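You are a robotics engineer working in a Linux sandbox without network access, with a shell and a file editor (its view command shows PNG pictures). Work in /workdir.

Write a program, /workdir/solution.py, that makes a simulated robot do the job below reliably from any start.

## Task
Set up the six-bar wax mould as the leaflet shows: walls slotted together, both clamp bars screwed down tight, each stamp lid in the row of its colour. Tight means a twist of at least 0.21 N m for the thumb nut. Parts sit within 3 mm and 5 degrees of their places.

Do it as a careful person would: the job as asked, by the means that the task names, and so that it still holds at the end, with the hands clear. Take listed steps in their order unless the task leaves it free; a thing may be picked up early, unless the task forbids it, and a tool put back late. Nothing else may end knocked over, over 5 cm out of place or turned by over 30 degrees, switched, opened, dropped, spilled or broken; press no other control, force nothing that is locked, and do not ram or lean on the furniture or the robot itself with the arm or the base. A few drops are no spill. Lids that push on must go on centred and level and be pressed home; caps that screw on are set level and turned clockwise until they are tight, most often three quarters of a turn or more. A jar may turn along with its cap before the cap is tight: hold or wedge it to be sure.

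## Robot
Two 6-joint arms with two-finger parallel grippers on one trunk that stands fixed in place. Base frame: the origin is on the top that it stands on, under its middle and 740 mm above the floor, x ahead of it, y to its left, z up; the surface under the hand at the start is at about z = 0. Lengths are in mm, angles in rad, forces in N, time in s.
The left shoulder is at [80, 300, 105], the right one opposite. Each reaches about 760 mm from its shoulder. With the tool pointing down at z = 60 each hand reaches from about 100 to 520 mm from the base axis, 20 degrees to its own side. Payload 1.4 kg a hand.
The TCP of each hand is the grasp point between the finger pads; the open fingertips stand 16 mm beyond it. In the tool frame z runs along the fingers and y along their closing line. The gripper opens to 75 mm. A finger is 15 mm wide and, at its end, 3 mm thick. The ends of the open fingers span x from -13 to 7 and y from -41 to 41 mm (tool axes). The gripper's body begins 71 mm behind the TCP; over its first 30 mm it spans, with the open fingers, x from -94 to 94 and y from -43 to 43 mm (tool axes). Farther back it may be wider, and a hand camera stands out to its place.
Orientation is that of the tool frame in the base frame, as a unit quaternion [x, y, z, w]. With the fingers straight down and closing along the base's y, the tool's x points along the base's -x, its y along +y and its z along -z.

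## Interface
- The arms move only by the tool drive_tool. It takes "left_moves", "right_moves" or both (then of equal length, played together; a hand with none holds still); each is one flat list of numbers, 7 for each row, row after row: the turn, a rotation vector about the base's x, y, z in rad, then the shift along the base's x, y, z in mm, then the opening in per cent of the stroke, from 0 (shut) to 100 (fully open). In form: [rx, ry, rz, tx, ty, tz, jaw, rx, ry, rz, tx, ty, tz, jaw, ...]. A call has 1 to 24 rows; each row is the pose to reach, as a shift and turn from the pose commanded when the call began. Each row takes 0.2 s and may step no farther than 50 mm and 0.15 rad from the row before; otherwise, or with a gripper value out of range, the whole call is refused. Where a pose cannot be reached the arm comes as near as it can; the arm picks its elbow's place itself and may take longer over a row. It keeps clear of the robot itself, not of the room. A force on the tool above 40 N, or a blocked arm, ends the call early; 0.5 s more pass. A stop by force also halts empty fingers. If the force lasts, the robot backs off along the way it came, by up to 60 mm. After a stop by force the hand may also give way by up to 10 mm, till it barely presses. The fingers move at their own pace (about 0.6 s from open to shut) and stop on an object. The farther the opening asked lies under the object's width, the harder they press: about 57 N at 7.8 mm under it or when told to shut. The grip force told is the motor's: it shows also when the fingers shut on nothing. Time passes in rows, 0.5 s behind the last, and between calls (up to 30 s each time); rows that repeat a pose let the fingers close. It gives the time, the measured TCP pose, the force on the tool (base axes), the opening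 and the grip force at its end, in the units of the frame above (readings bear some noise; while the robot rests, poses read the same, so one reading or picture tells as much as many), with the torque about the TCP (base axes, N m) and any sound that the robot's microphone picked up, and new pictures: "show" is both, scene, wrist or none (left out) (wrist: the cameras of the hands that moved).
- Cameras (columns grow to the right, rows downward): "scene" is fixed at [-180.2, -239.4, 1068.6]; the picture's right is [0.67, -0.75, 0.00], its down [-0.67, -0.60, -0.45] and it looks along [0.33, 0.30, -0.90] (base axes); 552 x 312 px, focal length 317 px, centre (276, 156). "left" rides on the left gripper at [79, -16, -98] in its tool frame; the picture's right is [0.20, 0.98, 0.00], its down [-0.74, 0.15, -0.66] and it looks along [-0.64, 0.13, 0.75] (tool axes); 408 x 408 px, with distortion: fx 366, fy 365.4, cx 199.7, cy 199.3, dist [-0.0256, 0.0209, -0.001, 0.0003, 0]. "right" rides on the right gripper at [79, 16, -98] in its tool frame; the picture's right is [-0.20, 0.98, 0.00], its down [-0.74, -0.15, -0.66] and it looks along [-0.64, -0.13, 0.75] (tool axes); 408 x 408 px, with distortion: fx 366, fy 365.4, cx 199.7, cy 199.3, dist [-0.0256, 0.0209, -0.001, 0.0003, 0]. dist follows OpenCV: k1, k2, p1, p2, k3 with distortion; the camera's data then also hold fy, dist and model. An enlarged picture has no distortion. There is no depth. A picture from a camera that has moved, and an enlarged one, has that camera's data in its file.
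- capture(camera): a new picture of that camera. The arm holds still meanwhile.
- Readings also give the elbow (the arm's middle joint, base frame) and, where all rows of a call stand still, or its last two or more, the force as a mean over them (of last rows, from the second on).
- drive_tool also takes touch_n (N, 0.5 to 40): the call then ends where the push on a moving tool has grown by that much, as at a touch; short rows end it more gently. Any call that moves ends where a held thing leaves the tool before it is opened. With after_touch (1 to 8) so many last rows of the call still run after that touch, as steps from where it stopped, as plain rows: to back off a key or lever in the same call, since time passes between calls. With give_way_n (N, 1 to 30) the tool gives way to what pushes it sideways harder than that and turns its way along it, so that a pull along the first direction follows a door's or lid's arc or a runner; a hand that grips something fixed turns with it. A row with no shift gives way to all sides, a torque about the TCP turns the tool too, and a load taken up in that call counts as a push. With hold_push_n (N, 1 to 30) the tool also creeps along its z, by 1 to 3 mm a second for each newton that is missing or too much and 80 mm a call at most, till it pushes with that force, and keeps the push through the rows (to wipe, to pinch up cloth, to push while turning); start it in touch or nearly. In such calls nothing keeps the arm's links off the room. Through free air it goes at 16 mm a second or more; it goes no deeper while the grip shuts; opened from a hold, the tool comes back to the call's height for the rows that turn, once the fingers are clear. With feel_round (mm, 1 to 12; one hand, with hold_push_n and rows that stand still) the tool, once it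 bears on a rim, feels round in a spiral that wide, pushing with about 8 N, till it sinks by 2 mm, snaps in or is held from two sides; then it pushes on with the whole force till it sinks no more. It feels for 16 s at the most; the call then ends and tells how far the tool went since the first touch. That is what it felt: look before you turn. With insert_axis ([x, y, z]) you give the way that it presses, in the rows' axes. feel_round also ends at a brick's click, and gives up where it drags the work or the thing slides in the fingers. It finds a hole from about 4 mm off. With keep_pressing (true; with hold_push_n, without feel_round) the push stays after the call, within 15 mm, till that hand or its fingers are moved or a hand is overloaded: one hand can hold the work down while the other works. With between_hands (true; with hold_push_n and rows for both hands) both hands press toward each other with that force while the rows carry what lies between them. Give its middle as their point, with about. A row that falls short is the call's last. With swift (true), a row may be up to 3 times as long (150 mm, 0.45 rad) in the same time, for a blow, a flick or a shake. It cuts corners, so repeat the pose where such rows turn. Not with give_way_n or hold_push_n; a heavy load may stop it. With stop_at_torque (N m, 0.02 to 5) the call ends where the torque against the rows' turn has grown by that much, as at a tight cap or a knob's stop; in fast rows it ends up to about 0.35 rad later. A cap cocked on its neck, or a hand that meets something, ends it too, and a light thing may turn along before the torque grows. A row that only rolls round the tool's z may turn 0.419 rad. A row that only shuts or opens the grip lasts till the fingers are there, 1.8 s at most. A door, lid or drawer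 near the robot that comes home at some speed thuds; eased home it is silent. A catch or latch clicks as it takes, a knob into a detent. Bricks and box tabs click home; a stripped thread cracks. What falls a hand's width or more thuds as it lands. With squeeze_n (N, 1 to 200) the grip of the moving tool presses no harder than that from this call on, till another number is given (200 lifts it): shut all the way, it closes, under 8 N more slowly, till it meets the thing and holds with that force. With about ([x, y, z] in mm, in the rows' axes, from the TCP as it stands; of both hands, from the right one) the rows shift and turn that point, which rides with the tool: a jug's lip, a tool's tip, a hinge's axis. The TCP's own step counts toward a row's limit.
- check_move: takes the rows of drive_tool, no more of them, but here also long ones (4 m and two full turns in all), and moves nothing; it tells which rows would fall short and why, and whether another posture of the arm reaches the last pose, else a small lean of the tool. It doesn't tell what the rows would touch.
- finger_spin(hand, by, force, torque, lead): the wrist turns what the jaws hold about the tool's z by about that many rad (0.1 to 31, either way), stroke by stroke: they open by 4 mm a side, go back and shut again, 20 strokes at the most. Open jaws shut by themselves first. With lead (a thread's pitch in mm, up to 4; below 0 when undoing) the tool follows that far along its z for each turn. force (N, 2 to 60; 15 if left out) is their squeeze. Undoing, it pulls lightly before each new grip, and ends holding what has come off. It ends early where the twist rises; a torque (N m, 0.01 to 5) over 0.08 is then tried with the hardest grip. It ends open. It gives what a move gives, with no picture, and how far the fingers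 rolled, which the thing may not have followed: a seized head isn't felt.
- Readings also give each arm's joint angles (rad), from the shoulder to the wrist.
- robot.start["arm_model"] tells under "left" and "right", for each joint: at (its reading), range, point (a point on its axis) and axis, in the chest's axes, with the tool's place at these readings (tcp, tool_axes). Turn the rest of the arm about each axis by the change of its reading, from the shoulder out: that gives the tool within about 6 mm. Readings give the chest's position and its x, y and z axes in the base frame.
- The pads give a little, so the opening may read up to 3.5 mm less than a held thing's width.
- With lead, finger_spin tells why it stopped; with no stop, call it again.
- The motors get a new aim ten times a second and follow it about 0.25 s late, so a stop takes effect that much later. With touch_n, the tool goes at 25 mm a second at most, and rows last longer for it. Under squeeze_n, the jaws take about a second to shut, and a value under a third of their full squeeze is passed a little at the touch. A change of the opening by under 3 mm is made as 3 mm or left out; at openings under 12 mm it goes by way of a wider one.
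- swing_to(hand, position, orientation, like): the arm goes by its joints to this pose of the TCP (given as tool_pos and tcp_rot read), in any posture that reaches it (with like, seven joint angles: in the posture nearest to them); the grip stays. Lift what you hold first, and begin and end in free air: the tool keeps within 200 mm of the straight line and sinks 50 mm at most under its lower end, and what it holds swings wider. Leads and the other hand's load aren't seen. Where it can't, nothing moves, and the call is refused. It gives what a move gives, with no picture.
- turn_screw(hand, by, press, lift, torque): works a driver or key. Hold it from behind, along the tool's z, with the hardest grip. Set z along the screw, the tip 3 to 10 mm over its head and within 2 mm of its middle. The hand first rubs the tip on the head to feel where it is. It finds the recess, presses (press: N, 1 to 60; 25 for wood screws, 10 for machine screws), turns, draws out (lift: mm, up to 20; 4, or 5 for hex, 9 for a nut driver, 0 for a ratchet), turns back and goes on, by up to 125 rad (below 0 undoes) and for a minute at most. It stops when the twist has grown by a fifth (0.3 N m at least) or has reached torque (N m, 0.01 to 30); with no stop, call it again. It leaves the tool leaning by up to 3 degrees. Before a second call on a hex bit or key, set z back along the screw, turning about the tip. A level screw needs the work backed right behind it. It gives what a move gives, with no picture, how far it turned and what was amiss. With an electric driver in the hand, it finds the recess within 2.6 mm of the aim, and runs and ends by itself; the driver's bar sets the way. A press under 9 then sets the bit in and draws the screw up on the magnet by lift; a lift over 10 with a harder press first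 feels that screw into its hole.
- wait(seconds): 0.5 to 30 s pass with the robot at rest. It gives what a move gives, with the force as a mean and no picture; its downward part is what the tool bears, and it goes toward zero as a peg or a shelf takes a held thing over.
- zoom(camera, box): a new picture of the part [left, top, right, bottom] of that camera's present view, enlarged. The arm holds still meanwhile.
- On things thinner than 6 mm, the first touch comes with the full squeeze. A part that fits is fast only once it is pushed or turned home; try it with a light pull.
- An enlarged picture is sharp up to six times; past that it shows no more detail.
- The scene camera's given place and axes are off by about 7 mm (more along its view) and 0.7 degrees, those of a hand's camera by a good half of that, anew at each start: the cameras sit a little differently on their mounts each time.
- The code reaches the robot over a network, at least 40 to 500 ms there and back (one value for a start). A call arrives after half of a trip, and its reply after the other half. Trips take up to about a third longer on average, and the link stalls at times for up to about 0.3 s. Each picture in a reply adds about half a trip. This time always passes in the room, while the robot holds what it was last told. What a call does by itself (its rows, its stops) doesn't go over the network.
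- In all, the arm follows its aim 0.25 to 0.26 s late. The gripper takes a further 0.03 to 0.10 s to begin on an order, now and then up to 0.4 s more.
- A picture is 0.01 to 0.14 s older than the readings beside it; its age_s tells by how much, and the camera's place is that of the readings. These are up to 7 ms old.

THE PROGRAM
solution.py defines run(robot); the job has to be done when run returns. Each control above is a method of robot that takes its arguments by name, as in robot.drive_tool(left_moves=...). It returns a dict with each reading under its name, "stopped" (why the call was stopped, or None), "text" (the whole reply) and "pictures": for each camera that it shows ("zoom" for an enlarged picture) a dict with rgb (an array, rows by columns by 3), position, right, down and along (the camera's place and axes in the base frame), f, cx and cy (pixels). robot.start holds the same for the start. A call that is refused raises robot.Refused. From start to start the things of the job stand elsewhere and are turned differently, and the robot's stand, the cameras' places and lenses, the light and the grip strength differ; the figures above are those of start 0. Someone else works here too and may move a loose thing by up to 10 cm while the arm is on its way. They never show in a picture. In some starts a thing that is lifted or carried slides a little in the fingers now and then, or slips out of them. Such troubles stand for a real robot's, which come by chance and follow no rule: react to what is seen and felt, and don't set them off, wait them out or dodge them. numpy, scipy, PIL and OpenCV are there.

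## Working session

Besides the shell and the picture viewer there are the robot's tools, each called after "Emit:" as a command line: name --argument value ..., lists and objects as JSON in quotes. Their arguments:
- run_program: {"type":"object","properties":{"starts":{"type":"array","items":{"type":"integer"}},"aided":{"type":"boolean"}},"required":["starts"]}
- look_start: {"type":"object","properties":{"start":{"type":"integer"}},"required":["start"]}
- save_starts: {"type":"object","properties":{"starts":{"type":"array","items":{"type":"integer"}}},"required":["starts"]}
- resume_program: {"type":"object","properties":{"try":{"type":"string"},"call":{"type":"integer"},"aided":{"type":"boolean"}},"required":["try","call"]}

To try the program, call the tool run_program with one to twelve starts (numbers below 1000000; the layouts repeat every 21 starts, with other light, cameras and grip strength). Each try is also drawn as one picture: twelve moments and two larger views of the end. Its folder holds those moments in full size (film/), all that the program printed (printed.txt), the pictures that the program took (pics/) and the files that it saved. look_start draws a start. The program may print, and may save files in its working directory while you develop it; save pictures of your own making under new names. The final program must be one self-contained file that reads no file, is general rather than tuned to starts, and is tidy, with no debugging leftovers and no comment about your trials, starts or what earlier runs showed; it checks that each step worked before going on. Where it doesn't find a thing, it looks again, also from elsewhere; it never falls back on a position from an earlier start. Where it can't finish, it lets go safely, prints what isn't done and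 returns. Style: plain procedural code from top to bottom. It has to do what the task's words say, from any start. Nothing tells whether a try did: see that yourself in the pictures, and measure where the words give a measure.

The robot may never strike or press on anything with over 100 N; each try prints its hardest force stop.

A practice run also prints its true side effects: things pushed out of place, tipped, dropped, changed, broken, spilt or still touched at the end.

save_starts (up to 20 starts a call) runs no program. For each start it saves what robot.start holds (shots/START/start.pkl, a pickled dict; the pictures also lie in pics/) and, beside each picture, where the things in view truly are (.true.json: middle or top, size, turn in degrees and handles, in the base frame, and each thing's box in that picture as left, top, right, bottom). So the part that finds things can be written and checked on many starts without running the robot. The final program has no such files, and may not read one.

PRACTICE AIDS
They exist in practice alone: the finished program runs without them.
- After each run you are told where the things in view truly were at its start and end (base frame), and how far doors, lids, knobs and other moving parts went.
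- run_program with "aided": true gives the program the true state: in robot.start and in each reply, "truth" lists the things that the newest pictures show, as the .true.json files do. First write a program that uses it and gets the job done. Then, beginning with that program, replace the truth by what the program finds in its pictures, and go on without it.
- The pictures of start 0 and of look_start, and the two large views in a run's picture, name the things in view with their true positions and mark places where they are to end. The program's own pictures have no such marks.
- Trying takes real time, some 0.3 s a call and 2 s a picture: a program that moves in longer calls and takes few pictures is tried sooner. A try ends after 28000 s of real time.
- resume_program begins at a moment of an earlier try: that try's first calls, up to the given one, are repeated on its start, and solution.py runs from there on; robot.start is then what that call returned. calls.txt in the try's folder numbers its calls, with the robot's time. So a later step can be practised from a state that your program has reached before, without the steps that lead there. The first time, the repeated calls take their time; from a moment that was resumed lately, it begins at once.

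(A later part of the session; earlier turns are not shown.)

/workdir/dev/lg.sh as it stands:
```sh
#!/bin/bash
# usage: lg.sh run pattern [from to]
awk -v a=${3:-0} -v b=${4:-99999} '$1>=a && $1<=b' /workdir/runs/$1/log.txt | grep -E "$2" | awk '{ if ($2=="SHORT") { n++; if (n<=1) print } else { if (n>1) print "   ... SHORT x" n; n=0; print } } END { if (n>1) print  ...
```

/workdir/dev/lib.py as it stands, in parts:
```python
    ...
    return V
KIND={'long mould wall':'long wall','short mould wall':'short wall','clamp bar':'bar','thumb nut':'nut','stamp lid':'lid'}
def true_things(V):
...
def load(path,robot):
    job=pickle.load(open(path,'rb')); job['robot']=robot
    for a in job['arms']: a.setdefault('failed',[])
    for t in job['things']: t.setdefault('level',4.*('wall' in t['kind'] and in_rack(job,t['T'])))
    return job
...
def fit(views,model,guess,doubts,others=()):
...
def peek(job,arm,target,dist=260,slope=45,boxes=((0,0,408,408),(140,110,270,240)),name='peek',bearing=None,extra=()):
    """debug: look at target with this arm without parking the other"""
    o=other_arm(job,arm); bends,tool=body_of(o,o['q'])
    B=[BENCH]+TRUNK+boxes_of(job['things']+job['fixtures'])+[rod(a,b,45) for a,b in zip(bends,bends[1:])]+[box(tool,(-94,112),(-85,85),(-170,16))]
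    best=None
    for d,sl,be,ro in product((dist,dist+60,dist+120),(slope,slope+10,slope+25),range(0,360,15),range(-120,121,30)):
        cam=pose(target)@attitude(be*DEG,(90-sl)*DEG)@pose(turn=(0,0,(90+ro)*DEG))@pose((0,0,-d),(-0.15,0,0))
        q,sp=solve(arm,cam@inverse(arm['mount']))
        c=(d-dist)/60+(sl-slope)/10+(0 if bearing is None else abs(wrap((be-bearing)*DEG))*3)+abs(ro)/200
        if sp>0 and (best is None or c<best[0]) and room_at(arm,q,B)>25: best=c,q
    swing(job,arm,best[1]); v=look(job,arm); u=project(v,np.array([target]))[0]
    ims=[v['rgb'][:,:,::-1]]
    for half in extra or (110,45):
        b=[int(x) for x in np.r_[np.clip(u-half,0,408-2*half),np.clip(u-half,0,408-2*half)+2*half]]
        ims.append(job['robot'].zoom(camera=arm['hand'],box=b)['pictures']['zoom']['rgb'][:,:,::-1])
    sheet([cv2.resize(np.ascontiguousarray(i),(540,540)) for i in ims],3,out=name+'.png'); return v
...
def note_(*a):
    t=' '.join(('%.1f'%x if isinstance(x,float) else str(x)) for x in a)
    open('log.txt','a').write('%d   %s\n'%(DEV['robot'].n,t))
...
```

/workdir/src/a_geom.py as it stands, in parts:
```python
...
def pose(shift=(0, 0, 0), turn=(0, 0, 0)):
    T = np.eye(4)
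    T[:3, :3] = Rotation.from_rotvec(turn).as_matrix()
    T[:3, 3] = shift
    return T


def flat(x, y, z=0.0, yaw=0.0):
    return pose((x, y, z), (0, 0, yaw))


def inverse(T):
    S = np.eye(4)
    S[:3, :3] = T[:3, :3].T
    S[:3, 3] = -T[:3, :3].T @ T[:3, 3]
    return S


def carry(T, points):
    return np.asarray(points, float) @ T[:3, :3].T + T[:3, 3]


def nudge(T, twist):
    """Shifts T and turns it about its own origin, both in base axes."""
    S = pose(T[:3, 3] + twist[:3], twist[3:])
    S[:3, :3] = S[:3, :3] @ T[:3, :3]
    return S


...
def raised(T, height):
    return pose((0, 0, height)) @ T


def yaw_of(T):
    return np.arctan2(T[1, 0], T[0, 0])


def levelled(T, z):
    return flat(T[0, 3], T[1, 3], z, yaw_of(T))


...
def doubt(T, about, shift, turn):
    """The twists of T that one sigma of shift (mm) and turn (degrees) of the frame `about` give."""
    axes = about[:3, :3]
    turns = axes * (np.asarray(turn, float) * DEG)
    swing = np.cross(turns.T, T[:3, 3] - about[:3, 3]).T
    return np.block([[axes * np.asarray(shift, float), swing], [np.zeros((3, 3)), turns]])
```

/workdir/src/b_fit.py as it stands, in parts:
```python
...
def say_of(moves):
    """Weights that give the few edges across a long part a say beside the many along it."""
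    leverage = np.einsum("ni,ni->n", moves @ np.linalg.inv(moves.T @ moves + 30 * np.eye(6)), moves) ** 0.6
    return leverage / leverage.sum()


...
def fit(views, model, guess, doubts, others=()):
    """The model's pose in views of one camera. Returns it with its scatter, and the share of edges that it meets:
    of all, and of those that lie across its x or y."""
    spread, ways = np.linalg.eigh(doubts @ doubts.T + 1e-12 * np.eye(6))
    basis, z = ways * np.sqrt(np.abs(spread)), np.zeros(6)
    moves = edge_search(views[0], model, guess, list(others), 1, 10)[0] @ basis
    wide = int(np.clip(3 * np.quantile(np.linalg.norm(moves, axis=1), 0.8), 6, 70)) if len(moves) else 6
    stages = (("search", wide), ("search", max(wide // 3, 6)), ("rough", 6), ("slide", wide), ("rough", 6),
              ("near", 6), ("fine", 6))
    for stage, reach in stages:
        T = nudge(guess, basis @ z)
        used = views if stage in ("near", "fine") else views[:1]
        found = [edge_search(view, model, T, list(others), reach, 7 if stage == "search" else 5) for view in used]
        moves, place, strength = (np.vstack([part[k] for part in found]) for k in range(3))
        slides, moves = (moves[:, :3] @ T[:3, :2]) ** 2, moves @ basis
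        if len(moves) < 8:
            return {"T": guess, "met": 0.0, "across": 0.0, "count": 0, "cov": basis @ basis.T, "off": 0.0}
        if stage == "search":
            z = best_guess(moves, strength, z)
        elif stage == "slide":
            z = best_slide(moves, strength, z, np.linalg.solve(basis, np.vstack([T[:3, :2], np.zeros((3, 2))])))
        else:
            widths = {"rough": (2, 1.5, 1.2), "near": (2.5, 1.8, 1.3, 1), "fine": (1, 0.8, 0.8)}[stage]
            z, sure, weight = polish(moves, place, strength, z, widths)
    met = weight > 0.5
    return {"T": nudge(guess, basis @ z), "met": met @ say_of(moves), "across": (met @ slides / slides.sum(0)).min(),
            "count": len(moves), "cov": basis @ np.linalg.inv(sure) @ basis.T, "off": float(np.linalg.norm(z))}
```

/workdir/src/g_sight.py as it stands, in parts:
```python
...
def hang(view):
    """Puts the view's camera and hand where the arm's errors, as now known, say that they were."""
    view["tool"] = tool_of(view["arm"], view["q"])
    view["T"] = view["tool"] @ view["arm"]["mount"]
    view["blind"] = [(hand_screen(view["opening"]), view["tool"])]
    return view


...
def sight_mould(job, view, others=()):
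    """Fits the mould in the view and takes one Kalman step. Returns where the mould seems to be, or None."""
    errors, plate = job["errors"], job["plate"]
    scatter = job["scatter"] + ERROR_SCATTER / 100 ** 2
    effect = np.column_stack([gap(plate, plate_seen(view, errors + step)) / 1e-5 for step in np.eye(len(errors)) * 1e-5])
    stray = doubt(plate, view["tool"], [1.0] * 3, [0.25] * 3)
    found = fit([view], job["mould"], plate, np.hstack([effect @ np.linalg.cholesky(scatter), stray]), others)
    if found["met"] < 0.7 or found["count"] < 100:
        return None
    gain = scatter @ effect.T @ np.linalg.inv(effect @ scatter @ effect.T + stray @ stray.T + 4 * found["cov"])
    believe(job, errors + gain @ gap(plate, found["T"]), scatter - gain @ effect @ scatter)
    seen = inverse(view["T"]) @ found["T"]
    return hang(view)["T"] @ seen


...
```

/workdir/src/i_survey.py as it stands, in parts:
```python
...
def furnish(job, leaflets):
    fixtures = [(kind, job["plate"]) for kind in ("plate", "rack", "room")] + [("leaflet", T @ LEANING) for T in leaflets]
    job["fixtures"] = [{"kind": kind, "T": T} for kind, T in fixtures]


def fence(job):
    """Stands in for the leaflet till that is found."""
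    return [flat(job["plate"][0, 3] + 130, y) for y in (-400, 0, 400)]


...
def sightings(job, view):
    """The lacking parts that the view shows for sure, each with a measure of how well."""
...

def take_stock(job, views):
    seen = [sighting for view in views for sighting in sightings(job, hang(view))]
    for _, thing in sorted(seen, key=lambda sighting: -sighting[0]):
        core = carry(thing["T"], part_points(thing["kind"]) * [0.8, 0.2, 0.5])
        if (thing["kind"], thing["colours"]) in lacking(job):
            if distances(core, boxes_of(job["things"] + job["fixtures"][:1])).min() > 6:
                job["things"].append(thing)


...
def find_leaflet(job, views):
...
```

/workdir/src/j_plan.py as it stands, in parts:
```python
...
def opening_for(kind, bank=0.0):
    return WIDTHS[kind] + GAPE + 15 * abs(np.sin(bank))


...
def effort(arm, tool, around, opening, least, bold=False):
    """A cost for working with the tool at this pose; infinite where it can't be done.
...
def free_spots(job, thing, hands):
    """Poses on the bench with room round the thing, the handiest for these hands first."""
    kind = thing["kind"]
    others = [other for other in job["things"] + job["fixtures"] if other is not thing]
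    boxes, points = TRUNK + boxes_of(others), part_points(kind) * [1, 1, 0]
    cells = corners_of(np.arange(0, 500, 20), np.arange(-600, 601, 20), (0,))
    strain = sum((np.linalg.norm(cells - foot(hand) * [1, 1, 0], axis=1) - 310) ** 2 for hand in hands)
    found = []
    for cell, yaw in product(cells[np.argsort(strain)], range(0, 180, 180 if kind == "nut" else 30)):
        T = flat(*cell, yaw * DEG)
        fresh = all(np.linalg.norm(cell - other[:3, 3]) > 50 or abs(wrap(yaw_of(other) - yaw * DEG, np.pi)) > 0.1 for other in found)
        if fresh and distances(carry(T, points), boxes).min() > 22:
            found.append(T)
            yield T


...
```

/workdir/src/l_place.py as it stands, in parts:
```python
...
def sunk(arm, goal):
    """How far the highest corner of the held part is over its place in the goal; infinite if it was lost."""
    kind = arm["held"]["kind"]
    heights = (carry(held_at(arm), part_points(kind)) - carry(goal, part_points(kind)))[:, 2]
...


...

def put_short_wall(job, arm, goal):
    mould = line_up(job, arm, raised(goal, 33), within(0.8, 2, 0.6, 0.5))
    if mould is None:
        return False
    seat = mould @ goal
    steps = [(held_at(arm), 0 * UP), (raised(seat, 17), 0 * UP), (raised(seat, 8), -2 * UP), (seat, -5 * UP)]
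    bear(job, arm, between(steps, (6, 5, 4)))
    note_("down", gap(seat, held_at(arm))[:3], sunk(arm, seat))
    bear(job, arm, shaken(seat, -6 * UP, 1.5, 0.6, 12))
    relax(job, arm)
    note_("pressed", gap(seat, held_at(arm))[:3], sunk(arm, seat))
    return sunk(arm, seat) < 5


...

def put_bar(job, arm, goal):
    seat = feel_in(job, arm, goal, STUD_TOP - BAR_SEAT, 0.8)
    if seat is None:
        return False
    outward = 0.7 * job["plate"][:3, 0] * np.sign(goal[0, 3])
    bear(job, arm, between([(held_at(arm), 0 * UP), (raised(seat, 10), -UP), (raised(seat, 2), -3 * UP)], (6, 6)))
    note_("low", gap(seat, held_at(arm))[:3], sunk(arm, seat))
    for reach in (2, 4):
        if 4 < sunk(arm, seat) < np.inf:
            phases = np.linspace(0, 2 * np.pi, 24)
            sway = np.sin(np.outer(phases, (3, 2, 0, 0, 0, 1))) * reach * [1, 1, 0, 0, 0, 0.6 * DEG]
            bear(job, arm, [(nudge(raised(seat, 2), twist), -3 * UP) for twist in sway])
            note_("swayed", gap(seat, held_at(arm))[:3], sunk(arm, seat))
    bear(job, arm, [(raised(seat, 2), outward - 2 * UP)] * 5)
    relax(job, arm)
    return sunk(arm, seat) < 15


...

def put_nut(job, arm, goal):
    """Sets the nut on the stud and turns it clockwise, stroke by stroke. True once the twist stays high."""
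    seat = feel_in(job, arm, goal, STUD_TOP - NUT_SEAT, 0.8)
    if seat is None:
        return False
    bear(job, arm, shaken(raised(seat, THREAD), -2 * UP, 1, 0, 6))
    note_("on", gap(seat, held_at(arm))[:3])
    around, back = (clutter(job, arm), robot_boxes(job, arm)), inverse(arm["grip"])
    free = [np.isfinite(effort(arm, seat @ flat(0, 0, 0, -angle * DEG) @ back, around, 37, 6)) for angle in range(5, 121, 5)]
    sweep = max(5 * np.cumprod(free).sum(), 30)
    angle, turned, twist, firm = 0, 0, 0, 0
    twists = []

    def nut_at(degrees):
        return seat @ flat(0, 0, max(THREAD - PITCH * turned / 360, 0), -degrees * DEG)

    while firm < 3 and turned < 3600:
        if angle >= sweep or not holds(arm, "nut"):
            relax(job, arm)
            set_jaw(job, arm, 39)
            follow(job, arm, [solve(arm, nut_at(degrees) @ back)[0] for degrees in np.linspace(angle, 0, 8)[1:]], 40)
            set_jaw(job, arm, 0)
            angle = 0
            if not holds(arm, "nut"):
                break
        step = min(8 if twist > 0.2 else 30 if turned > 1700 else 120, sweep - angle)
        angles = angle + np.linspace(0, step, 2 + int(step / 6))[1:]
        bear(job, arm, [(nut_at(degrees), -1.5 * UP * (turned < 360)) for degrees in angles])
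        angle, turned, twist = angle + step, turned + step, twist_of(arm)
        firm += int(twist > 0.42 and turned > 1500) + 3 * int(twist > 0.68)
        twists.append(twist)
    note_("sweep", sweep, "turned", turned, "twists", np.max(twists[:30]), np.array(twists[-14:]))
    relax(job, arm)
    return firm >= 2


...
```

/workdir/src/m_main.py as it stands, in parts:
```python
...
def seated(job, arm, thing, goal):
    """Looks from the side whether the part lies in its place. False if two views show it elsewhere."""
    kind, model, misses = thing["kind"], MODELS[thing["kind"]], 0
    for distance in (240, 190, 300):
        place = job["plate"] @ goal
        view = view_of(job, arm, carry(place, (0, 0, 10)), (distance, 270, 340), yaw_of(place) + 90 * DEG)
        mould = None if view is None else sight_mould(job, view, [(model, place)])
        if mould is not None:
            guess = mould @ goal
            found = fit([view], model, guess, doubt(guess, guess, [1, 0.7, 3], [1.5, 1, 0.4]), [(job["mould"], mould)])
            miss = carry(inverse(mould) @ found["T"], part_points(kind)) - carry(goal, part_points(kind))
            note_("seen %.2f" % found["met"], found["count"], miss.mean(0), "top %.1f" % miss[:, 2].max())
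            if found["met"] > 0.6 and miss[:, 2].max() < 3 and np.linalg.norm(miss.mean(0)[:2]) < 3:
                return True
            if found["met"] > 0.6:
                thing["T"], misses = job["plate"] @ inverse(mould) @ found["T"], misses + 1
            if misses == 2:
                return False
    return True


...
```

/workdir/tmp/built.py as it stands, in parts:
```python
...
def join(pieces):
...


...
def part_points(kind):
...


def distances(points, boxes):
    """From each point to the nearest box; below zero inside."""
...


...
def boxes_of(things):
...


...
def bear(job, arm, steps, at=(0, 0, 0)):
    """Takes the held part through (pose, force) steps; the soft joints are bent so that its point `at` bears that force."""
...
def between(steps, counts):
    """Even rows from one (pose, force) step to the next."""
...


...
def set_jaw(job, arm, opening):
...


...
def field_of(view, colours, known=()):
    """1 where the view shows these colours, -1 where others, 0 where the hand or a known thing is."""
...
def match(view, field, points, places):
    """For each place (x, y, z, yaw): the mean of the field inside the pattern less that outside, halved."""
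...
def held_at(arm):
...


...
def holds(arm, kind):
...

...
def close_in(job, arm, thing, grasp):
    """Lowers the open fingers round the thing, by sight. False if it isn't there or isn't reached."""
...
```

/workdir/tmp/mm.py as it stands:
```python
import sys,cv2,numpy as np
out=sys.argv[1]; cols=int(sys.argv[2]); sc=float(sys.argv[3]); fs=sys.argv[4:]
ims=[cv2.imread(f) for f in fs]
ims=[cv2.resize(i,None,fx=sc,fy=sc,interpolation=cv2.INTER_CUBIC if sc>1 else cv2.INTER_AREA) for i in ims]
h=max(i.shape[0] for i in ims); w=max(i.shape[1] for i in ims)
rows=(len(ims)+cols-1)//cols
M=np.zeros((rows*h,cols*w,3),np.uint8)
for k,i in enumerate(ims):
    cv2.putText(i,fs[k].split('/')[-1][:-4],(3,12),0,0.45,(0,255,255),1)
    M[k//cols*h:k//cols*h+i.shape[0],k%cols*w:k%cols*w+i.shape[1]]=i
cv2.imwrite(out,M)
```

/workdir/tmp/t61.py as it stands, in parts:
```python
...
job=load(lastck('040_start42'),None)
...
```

```bash
cd /workdir; cp -r src src_046; cat tmp/t61.py; python3 - <<'E'
import re
def sub(f,a,b,n=1):
    s=open(f).read(); assert s.count(a)>=1,(f,a); open(f,'w').write(s.replace(a,b) if n==0 else s.replace(a,b,n))
# short wall: try beside
sub('src/l_place.py','''    seat = mould @ goal
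    steps = [(held_at(arm), 0 * UP), (raised(seat, 17), 0 * UP), (raised(seat, 8), -2 * UP), (seat, -5 * UP)]
    bear(job, arm, between(steps, (6, 5, 4)))
    note_("down", gap(seat, held_at(arm))[:3], sunk(arm, seat))
''','''    for shift in (0, 2.5, -2.5, 5, -5):
        seat = mould @ goal @ flat(shift, 0)
        steps = [(held_at(arm), 0 * UP), (raised(seat, 19), 0 * UP), (raised(seat, 17), 0 * UP), (raised(seat, 8), -2 * UP),
                 (seat, -5 * UP)]
        bear(job, arm, between(steps, (6, 3, 5, 4)))
        note_("down", shift, gap(seat, held_at(arm))[:3], sunk(arm, seat))
        if not 6 < sunk(arm, seat) < np.inf:
            break
''')
sub('src/l_place.py','''def put_short_wall(job, arm, goal):
''','''def put_short_wall(job, arm, goal):
    """Lowers the wall into the notches; where its own notches miss, it tries a little farther along them."""
''')
sub('src/l_place.py','''    outward = 0.7 * job["plate"][:3, 0] * np.sign(goal[0, 3])
''','''    outward = job["plate"][:3, 0] * np.sign(goal[0, 3])
''')
sub('src/l_place.py','''    for reach in (2, 4):
        if 4 < sunk(arm, seat) < np.inf:
            phases = np.linspace(0, 2 * np.pi, 24)
            sway = np.sin(np.outer(phases, (3, 2, 0, 0, 0, 1))) * reach * [1, 1, 0, 0, 0, 0.6 * DEG]
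            bear(job, arm, [(nudge(raised(seat, 2), twist), -3 * UP) for twist in sway])
            note_("swayed", gap(seat, held_at(arm))[:3], sunk(arm, seat))
    bear(job, arm, [(raised(seat, 2), outward - 2 * UP)] * 5)
''','''    for reach in (2.5, 4):
        sway = np.sin(np.outer(np.linspace(0, 2 * np.pi, 24), (3, 3, 0, 0, 0, 2))) * reach * [0.5, 1, 0, 0, 0, 0.6 * DEG]
        bear(job, arm, [(nudge(raised(seat, 2), twist), outward - 2.5 * UP) for twist in sway])
        note_("swayed", gap(seat, held_at(arm))[:3], sunk(arm, seat))
    bear(job, arm, [(raised(seat, 2), 0.7 * outward - 2 * UP)] * 5)
''')
sub('src/l_place.py','''def put_bar(job, arm, goal):
''','''def put_bar(job, arm, goal):
    """Finds the stud, and sways the bar outward till it is past the raised middles of the short walls."""
''')
sub('src/m_main.py','''            guess = mould @ goal
            found = fit([view], model, guess, doubt(guess, guess, [1, 0.7, 3], [1.5, 1, 0.4]), [(job["mould"], mould)])
''','''            guess = raised(mould @ goal, 2)
            found = fit([view], model, guess, doubt(guess, guess, [1, 0.7, 1.8], [2, 0.8, 0.4]), [(job["mould"], mould)])
''')
sub('src/m_main.py','''                thing["T"], misses = job["plate"] @ inverse(mould) @ found["T"], misses + 1
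''','''                thing["T"] = levelled(job["plate"] @ inverse(mould) @ found["T"], goal[2, 3] + 5)
                misses += 1
''')
E
grep -n "across" src/*.py | grep -v "def \|across)" | head -20
```

```text
import sys; sys.path.insert(0,'/workdir/dev')
import lib; from lib import *
lib.strike_refused=lambda *a:None
job=load(lastck('040_start42'),None)
W=[t for t in job['things'] if t['kind']=='short wall' and t['level']==0][0]
m=next_move(job,[W],places(job)[5][2]); g=m['grasp']
print(m['cost'],m['relay'],m['arm']['hand'],g[:3,3],'tilt',np.arcsin(-g[2,0])/DEG,'bank',np.arcsin(g[2,1])/DEG)
for run in ('040_start42','040_start60'):
    V=pickle.load(open(f'/workdir/runs/{run}/views.pkl','rb')); job=load(lastck(run),None); job['things']=[]
    for v in V: v['arm']=job['arms'][HANDS.index(v['arm']['hand'])]
    t0=time.time() if 0 else 0
    take_stock(job,V); print(run,lacking(job),[(t['kind'][:2],t['T'][:2,3].round().tolist()) for t in job['things']])
src/b_fit.py:78:    """For each edge point: the picture's edges across it, and how a twist of T moves it."""
src/b_fit.py:83:    across = np.column_stack([-along[:, 1], along[:, 0]])
src/b_fit.py:84:    lines = project(view, points)[:, None] + across[:, None] * steps[:, None]
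src/b_fit.py:97:    lean = -(across * local[:, :2]).sum(1) / local[:, 2]
src/b_fit.py:98:    pull = np.column_stack([across, lean]) * view["f"] / local[:, 2:] @ view["T"][:3, :3].T
src/b_fit.py:103:    """Weights that give the few edges across a long part a say beside the many along it."""
src/b_fit.py:153:    of all, and of those that lie across its x or y."""
src/b_fit.py:167:            return {"T": guess, "met": 0.0, "across": 0.0, "count": 0, "cov": basis @ basis.T, "off": 0.0}
src/b_fit.py:176:    return {"T": nudge(guess, basis @ z), "met": met @ say_of(moves), "across": (met @ slides / slides.sum(0)).min(),
src/d_kin.py:20:    out, across = np.array([np.cos(q[0]), np.sin(q[0]), 0]), np.array([-np.sin(q[0]), np.cos(q[0]), 0])
src/d_kin.py:27:    z = np.cos(q[4]) * down + np.sin(q[4]) * across
src/d_kin.py:28:    aside = np.cos(q[4]) * across - np.sin(q[4]) * down
src/d_kin.py:44:    out, across = np.array([np.cos(swing), np.sin(swing), 0]), np.array([-np.sin(swing), np.cos(swing), 0])
src/d_kin.py:45:    lean, side = np.arctan2(z @ out, -z[2]), np.arcsin(np.clip(z @ across, -1, 1))
src/d_kin.py:51:    roll = np.arctan2(-x @ (np.cos(side) * across - np.sin(side) * down), -x @ ahead)
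src/d_kin.py:62:    """The tool pointing down, with its fingers leaning by tilt toward the heading and by bank across it."""
src/g_sight.py:73:    """Free joint angles from which the camera shows the target: steep views, or slanting ones along the heading `across`."""
src/g_sight.py:75:    if across is not None:
src/g_sight.py:76:        slopes, bearings = (42, 50, 58), across + np.array([0, -15, 15, -30, 30, 150, 165, 180, 195, 210]) * DEG
src/j_plan.py:35:    """Where a part that stands at T gets to when pads that lean across it by `bank` close on it."""
```

```bash
cd /workdir; cat tmp/t75.py | head -40; ls tmp/cal_* | wc -l
```

```text
import sys; sys.path.insert(0,'/workdir/dev')
import lib; from lib import *
import glob,re
from multiprocessing import Pool
def one(run):
    f=min(glob.glob(run+'/ck_*.pkl'),key=lambda f:int(re.findall(r'ck_(\d+)',f)[0]))
    job=load(f,None); V=pickle.load(open(run+'/views.pkl','rb')); out=[]
    P=job['plate']; tr=np.array([round(P[0,3]/50)*50+.8,round(P[1,3]/50)*50]); job['mould']=MODELS['plate']
    suppose(job,flat(*(tr+[8,-10])))
    F=[]; f0=lib._fit
    def spy(*a,**k):
        r=f0(*a,**k); F.append(r); return r
    lib._fit=spy
    for v in V:
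        v['arm']=job['arms'][HANDS.index(v['arm']['hand'])]; sight_mould(job,hang(v))
    lib._fit=f0
    print(run[5:],(job['plate'][:2,3]-tr).round(1),'%.1f'%(yaw_of(job['plate'])/DEG),' '.join('%.0f/%.0f'%(100*r['met'],100*r['across']) for r in F if r['count']>=100)[:150],flush=True)
    job.pop('robot'); pickle.dump(job,open('tmp/cal_%s.pkl'%run[5:],'wb'))
runs=[r for r in sorted(glob.glob('runs/04[046]_*')) if glob.glob(r+'/ck_*')]
with Pool(2) as p: p.map(one,runs)
29
```

```bash
cd /workdir; cat > tmp/t80.py <<'E'
import sys; sys.path.insert(0,'/workdir/dev')
import lib; from lib import *
from multiprocessing import Pool
def one(f):
    run=f[8:-4]; job=load(f,None); V=pickle.load(open(f'runs/{run}/views.pkl','rb'))
    for v in V: v['arm']=job['arms'][HANDS.index(v['arm']['hand'])]; hang(v)
    furnish(job,fence(job)); find_leaflet(job,V)
    job['things']=[]; lib.lacking=lambda job:[('long wall',('light',))]
    known=[f for f in job['fixtures'] if f['kind'] in('plate','leaflet')]
    S=sorted([s for v in V for s in sightings(job,v)],key=lambda s:-s[0]); out=[]
    F=[field_of(v,('light',),known) for v in V]
    for sc,t in S:
        alt=[t['T']@flat(x,0) for x in (0,-90,90)]
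        pl=np.array([[*T[:3,3],yaw_of(T)] for T in alt])
        m=sum(np.maximum(match(v,f,PATTERNS['long wall'],pl),0) for v,f in zip(V,F))
        p=carry(inverse(job['plate']),t['T'][:3,3]); k=np.argmax(m); q=carry(inverse(job['plate']),alt[k][:3,3])
        out.append('%.0f,%.0f%s(%.2f)'%(p[0],p[1],'' if k==0 else '>%.0f'%q[0],np.sort(m)[-1]-np.sort(m)[-2]))
    print(run[9:],' '.join(out)[:200],flush=True)
with Pool(2) as p: p.map(one,sorted(glob.glob('tmp/cal_*.pkl')))
E
time python3 tmp/t80.py
```

```text
50 -25,283(1.49) -25,247(1.38) -26,287(1.75) -25,214(1.15) -25,211(1.25) -24,212(1.27) -25,247(1.37) -25,250(1.43) -25,286(1.54) -54,249(0.21) -24,248(1.30) -24,253(0.46) -24,216(0.78) -24,287(1.56)
42 -25,285(1.70) -25,248(1.18) -25,248(1.21) -25,213(1.56) -25,285(1.66) -26,284(1.74) -25,249(1.17) -24,285(1.69) -25,249(1.15) -25,213(1.58) -25,212(1.58) -25,211(1.55) -23,212(1.58)
51 -25,213(1.83) -24,212(1.74) -24,249(1.91) -24,249(1.76) -24,284(2.06) -24,212(1.65) -24,285(2.02) -25,247(2.04) -24,248(1.89) -24,284(2.01) -25,211(1.88) -25,247(2.06) -26,211(1.96) -25,247(2.07) -24,
44 -25,285(1.96) -25,249(1.44) -25,285(1.91) -24,213(1.75) -25,284(1.88) -24,211(1.85) -25,212(1.82) -23,213(1.85) -23,249(1.36) -25,212(1.86) -25,248(1.41) -23,283(1.78) -25,212(1.85) -23,285(1.93) -37,
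54 -25,287(1.37) -25,251(1.48) -26,285(1.49) -26,249(1.68) -25,215(1.39) -26,250(1.62) -24,212(1.53) -25,249(1.62) -26,286(1.50) -24,248(1.54) -26,214(1.50) -27,286(1.51) -26,250(1.67) -26,213(1.50) -24,
48 -26,212(2.07) -26,248(1.48) -25,285(1.42) -25,212(1.88) -25,248(1.56) -24,283(1.42) -24,285(1.45) -25,285(1.41) -25,212(1.88) -24,247(1.48) -24,284(1.48) -24,248(1.45) -25,249(1.56) 66,285>-24(1.48) -
55 -26,283(1.34) -26,248(1.34) -26,249(1.42) -26,249(1.42) -26,285(1.38) -26,212(1.14) -27,286(1.32) -26,214(1.07) -25,213(1.13) -25,249(1.16) -26,284(1.35) -25,285(1.36) -26,212(1.13) -25,212(1.19) -17,
56 -25,213(1.71) -25,249(1.41) -25,285(1.38) -27,248(1.43) -26,286(1.30) -26,250(1.44) -25,213(1.69) -24,285(1.36) -25,249(1.47) -17,284(0.23) -25,247(1.48) 7,214(0.45) -25,285(1.29) -25,250(1.41) -25,28
49 -26,212(1.38) -25,248(1.71) -26,285(1.62) -25,248(1.71) -26,251(1.39) -26,249(1.73) -25,284(1.55) -26,284(1.56) -23,250(1.51) -24,286(1.48) -26,215(1.25) 166,215>76(0.47) 64,287>-26(1.52) 64,212>-26(1
67 -24,250(1.97) -24,286(2.00) -24,213(1.19) -24,249(1.97) -25,285(2.03) -27,250(1.92) -27,214(1.33) -27,286(1.89) -25,286(1.96) -25,213(1.31) -24,285(2.05) -65,213(0.23) -23,249(1.92) -25,250(1.88) -26,
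59 -27,248(1.39) -27,284(1.24) -26,213(0.84) -25,212(0.90) -25,212(0.82) -25,248(1.21) -26,282(1.22) -26,246(1.38) -26,284(1.27) -26,284(1.12) -25,213(0.83) 16,284(0.29)
72 -26,211(1.37) -25,212(1.24) -25,248(1.14) -25,250(1.13) -25,284(0.90) -25,212(1.21) -26,285(0.94) -25,214(1.32) -26,249(1.29) -114,286>-24(0.99) -25,248(1.14) -26,247(1.30) -26,283(1.04) -25,284(0.90)
60 -26,213(1.84) -26,249(1.26) -26,285(1.77) -26,283(1.72) -25,284(1.76) -25,248(1.36) -25,213(1.74) -26,211(1.93) -26,213(1.76) -25,249(1.29) -24,212(1.81) -27,248(1.27) -24,285(1.81) 95,246>5(0.81) -27
76 -26,246(1.44) -26,249(1.48) -25,285(1.39) -26,285(1.39) -26,213(1.41) -26,282(1.39) -27,285(1.48) -26,249(1.49) -26,213(1.49) -25,249(1.47) -26,210(1.45) -0,248(0.68) -26,213(1.44) -25,286(1.22) -24,2
63 -27,285(1.67) -26,249(1.35) -26,284(1.66) -25,249(1.35) -25,213(1.45) -25,284(1.69) -25,248(1.38) -26,247(1.32) -25,285(1.65) -25,212(1.40) -25,212(1.39) -25,249(1.38) -25,212(1.45) 87,213>-3(0.38) -2
78 -26,285(1.92) -26,250(1.96) -26,284(1.96) -26,286(1.91) -26,248(1.97) -25,249(1.89) -24,284(1.83) -25,212(1.08) -25,248(1.90) -5,248(0.83) -25,284(1.83) -24,212(1.04) -24,248(1.93) 75,214>-15(0.29) -2
79 -25,287(1.15) -25,213(0.97) -25,250(1.15) -25,285(1.34) -25,250(1.08) -26,212(1.02) -25,248(0.98) -25,284(1.39) -24,286(1.19) -25,212(1.00)
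83 -24,285(1.35) -24,249(1.50) -23,252(1.38) -25,250(1.42) -24,213(0.95) -24,285(1.37) -25,288(1.10) -25,286(1.30) -23,216(0.64) -113,288>-23(1.08) -25,249(1.46) -25,252(1.21) -24,213(0.99) -116,214>-26(
80 -26,248(0.82) -26,212(0.75) -26,284(0.54) -26,212(0.77) -26,284(0.52) -26,286(0.64) -27,252(0.70) -27,287(0.48) -26,250(0.88) -26,216(0.74)
100 -25,284(2.11) -25,248(1.91) -24,248(1.91) -24,284(2.15) -26,283(2.05) -25,212(1.31) -115,212>-25(1.41) -24,283(2.10) -26,248(1.95) -26,247(1.95) -24,247(1.90) -26,212(1.26) -26,284(2.06) -25,285(2.16)
81 -24,284(1.99) -27,286(1.79) -25,248(1.64) -26,249(1.60) -25,213(1.68) -26,285(1.99) -26,250(1.50) -27,214(1.53) -25,212(1.60) -26,285(1.97) -25,285(2.01) -26,249(1.59) -24,246(0.70)
101 -25,247(0.79) -26,282(0.98) -25,246(0.83) -26,211(1.19) -26,282(0.97) -25,248(0.75) -26,284(0.98) -26,211(1.15) -26,212(0.98)
82 -24,214(1.69) -25,286(1.24) -25,249(1.34) -25,213(1.74) -25,286(1.21) -25,215(1.67) -24,249(1.34) -24,250(1.28) -24,211(1.17) -24,286(1.26) -24,247(1.24) -23,212(1.67) -24,286(1.26) -13,251(0.15) -25,
102 -26,249(1.42) -26,213(1.45) -26,285(1.45) -24,248(1.40) -26,213(1.48) -25,249(1.42) -25,285(1.44) -26,249(1.42) -25,212(1.51) -23,285(1.40) 65,250>-25(1.41) 32,211(0.18) -26,250(1.37) -52,286(0.65) -2
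103 -25,286(1.86) -25,250(1.68) -24,246(1.48) -25,282(1.92) -26,249(1.69) -24,286(1.80) -25,250(1.72) 65,215>-25(1.66) -25,210(1.42) -25,215(1.43) -26,212(1.65) -26,285(2.00) -24,214(1.59) -24,210(1.49) 2
97 -25,248(1.56) -25,284(1.69) -26,249(1.51) -25,248(1.61) -25,284(1.69) -26,212(1.11) -28,286(1.49) -28,249(1.44) 64,286>-26(1.45) -26,213(1.03) -24,283(1.64) -24,246(1.41) -24,210(1.01) -25,250(1.44)
88 -25,249(1.52) -25,213(1.45) -24,247(1.54) -24,211(1.36) -24,249(1.48) -25,285(0.96) -23,285(1.06) -24,283(1.06) -26,282(1.00) -24,214(1.37) -23,213(1.36) -26,248(1.61) -13,285>-103(0.18) -27,246(1.45)
93 -26,213(1.15) -26,286(1.30) -26,212(1.21) -26,250(1.63) -26,249(1.68) -26,285(1.33) -25,248(1.50) -25,284(1.42) -24,213(0.82) -25,286(1.30) -23,250(1.58)
95 -25,214(1.84) -25,250(1.70) -26,250(1.64) -26,248(1.67) -25,214(1.81) -26,284(1.18) -26,212(1.80) -26,214(1.81) -26,211(1.74) -27,285(1.12) -26,247(1.70) -26,212(1.76) -27,286(1.11) -24,286(1.05) -26,
real	4m57.465s
user	8m56.043s
sys	0m14.070s
```

```bash
cd /workdir; W=120 dev/lg.sh 046_start100 "MOVE|OUTCOME|gripped" 360 520 | head -14; ls runs/046_start100/fits | awk -F_ '$1>=376 && $1<=440' | tr '\n' ' '; echo; W=120 dev/lg.sh 044_start76 "MOVE|OUTCOME|gripped" 1015 1400 | head -14;  ls runs/044_start76/fits | awk -F_ '$1>=1033 && $1<=1400' | grep nut | tr '\n' ' '
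```

```text
362   OUTCOME True [([400.0, 45.0, 30.0], 0.0, 3)]
362   MOVE short wall [375. 360.] -> [  0. 135.]  cost 0.7 left spot 20 tilt 5 bank 0 head 0 t 222
375   gripped 7.5
378   OUTCOME False []
378   MOVE short wall [377. 360.] -> [  0. 135.]  cost 0.7 left spot -34 tilt 5 bank -0 head 360 t 230
386   OUTCOME False []
386   MOVE short wall [374. 363.] -> [  0. 135.]  cost 1.4 left spot 27 tilt 20 bank -0 head 1 t 233
389   OUTCOME None []
403   MOVE short wall [387. 361.] -> [  0. 135.]  cost 1.0 left spot -26 tilt 15 bank 0 head 1 t 247
424   gripped 0.0
426   OUTCOME False []
426   MOVE short wall [387. 359.] -> [  0. 135.]  cost 1.1 left spot 30 tilt -0 bank 0 head 1 t 258
443   OUTCOME False []
443   MOVE short wall [368. 357.] -> [  0. 135.]  cost 1.8 left spot 18 tilt 20 bank -0 head 360 t 266
0381_359_shortwall.jpg 0385_360_shortwall.jpg 0389_361_shortwall.jpg 0393_362_shortwall.jpg 0393_363_shortwall.jpg 0398_364_shortwall.jpg 0398_365_shortwall.jpg 0403_366_mould.jpg 0403_367_shortwall.jpg 0403_368_shortwall.jpg 0408_369_shortwall.jpg 0412_370_shortwall.jpg 0418_371_shortwall.jpg 0429_372_shortwall.jpg 0433_373_shortwall.jpg 0437_374_shortwall.jpg 
1018   MOVE nut [168.  63.] -> [78.  0.]  cost 0.7 left spot -3 tilt 10 bank 0 head 288 t 472
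1032   gripped 27.0
1035   OUTCOME False []
1178   MOVE nut [169.  63.] -> [78.  0.]  cost 0.6 left spot -3 tilt 10 bank 0 head 318 t 513
1181   OUTCOME None []
1374   MOVE nut [120.  66.] -> [78.  0.]  cost 1.1 left spot -2 tilt 5 bank 0 head 324 t 566
1386   gripped 26.6
1181_357_nut.jpg 1185_358_nut.jpg 1191_359_nut.jpg 1196_361_nut.jpg 1377_362_nut.jpg 1381_363_nut.jpg 1384_364_nut.jpg 1390_365_nut.jpg 1393_367_nut.jpg 
```

```bash
cd /workdir/runs; python3 ../tmp/mm.py /workdir/tmp/a.png 3 0.85 046_start100/fits/0381* 046_start100/fits/0393_362* 046_start100/fits/0403_367* 044_start76/fits/1185_358* 044_start76/fits/1377* 044_start76/fits/1381*
```

```text
(no output)
```

View /workdir/tmp/a.png

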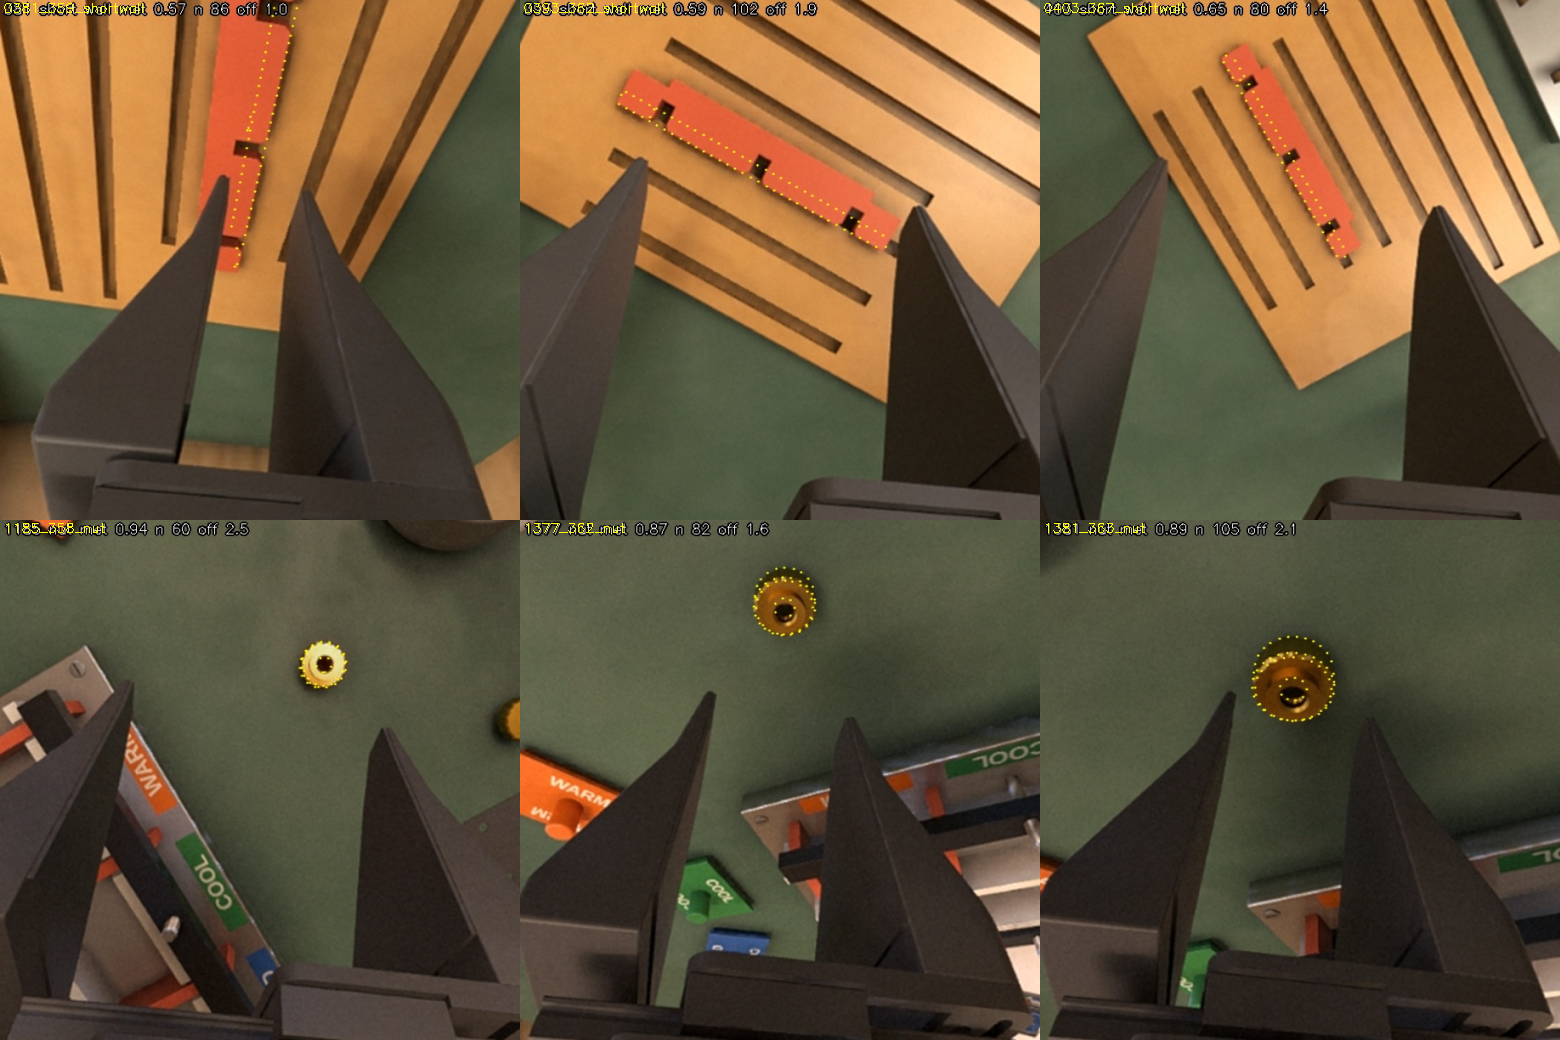

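```bash
cd /workdir; cat > dev/ed.py <<'E'
def sub(f,a,b,n=1):
    f='/workdir/src/'+f; s=open(f).read(); assert s.count(a)>=1,(f,a); assert n==0 or s.count(a)==1,('many',f,a); open(f,'w').write(s.replace(a,b))
E
python3 - <<'E'
import sys; sys.path.insert(0,'dev')
from ed import sub
sub('g_sight.py','''    if found["met"] < 0.7 or found["count"] < 100:''','''    if found["met"] < 0.7 or found["across"] < 0.45 or found["count"] < 100:''')
sub('b_fit.py','''    met = weight > 0.5
    return {"T": nudge(guess, basis @ z), "met": met @ say_of(moves), "across": (met @ slides / slides.sum(0)).min(),
''','''    met = weight > 0.5
    return {"T": nudge(guess, basis @ z), "met": met @ say_of(moves), "across": (met @ slides / (slides.sum(0) + 1e-9)).min(),
''')
sub('i_survey.py','''def take_stock(job, views):
    seen = [sighting for view in views for sighting in sightings(job, hang(view))]
''','''def ends_agree(job, views, thing):
    """By how much all views suit a long wall better where it was seen than one notch farther along."""
    places = np.array([[*carry(thing["T"], (x, 0, 0)), yaw_of(thing["T"])] for x in (0, -90, 90)])
    fields = (field_of(view, thing["colours"], job["fixtures"][:1] + job["fixtures"][3:]) for view in views)
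    suit = sum(np.maximum(match(view, field, PATTERNS[thing["kind"]], places), 0) for view, field in zip(views, fields))
    return suit[0] - suit[1:].max()


def take_stock(job, views):
    seen = [sighting for view in views for sighting in sightings(job, hang(view))]
    ends = [ends_agree(job, views, thing) if "long" in thing["kind"] else 1 for _, thing in seen]
    seen = [(merit + min(end, 1), thing) for (merit, thing), end in zip(seen, ends) if end > 0.03]
''')
sub('j_plan.py','''    boxes, points = TRUNK + boxes_of(others), part_points(kind) * [1, 1, 0]
''','''    boxes, points = TRUNK + boxes_of(others), part_points(kind) * [1, 1, 0]
    corner = np.maximum(job["plate"][:2, 3] - (350, 560), (20, -np.inf))
''')
sub('j_plan.py','''        if fresh and distances(carry(T, points), boxes).min() > 22:''','''        if fresh and (carry(T, points)[:, :2] > corner).all() and distances(carry(T, points), boxes).min() > 22:''')
sub('l_place.py','''    free = [np.isfinite(effort(arm, seat @ flat(0, 0, 0, -angle * DEG) @ back, around, 37, 6)) for angle in range(5, 121, 5)]''',
'''    free = [np.isfinite(effort(arm, seat @ flat(0, 0, 0, -angle * DEG) @ back, around, 37, 9)) for angle in range(5, 121, 5)]''')
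sub('l_place.py','''            angle = 0
            if not holds(arm, "nut"):
                break
''','''            angle = 0
            if not holds(arm, "nut"):
                seen = take_again(job, arm, nut_at(0))
                if seen is None:
                    break
                seat = pose((seen - nut_at(0))[:3, 3]) @ seat
''')
sub('l_place.py','''def put_nut(job, arm, goal):
''','''def take_again(job, arm, T):
    """Finds the nut on its stud near T and grips it anew. Returns where it is, or None."""
    nut = arm["held"]
    for _ in range(3):
        nut["T"], nut["level"] = T, None
        set_jaw(job, arm, opening_for("nut"))
        if close_in(job, arm, nut, inverse(arm["grip"])):
            set_jaw(job, arm, 0)
            note_("again", arm["opening"], gap(T, nut["T"])[:3])
            if holds(arm, "nut"):
                return nut["T"]
    return None


def put_nut(job, arm, goal):
''')
E
sed -n '/^def put_nut/,/^def put_lid/p' src/l_place.py
```

```text
def put_nut(job, arm, goal):
    """Sets the nut on the stud and turns it clockwise, stroke by stroke. True once the twist stays high."""
    seat = feel_in(job, arm, goal, STUD_TOP - NUT_SEAT, 0.8)
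    if seat is None:
        return False
    bear(job, arm, shaken(raised(seat, THREAD), -2 * UP, 1, 0, 6))
    note_("on", gap(seat, held_at(arm))[:3])
    around, back = (clutter(job, arm), robot_boxes(job, arm)), inverse(arm["grip"])
    free = [np.isfinite(effort(arm, seat @ flat(0, 0, 0, -angle * DEG) @ back, around, 37, 9)) for angle in range(5, 121, 5)]
    sweep = max(5 * np.cumprod(free).sum(), 30)
    angle, turned, twist, firm = 0, 0, 0, 0
    twists = []

    def nut_at(degrees):
        return seat @ flat(0, 0, max(THREAD - PITCH * turned / 360, 0), -degrees * DEG)

    while firm < 3 and turned < 3600:
        if angle >= sweep or not holds(arm, "nut"):
            relax(job, arm)
            set_jaw(job, arm, 39)
            follow(job, arm, [solve(arm, nut_at(degrees) @ back)[0] for degrees in np.linspace(angle, 0, 8)[1:]], 40)
            set_jaw(job, arm, 0)
            angle = 0
            if not holds(arm, "nut"):
                seen = take_again(job, arm, nut_at(0))
                if seen is None:
                    break
                seat = pose((seen - nut_at(0))[:3, 3]) @ seat
        step = min(8 if twist > 0.2 else 30 if turned > 1700 else 120, sweep - angle)
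        angles = angle + np.linspace(0, step, 2 + int(step / 6))[1:]
        bear(job, arm, [(nut_at(degrees), -1.5 * UP * (turned < 360)) for degrees in angles])
        angle, turned, twist = angle + step, turned + step, twist_of(arm)
        firm += int(twist > 0.42 and turned > 1500) + 3 * int(twist > 0.68)
        twists.append(twist)
    note_("sweep", sweep, "turned", turned, "twists", np.max(twists[:30]), np.array(twists[-14:]))
    relax(job, arm)
    return firm >= 2


def put_lid(job, arm, goal):
```

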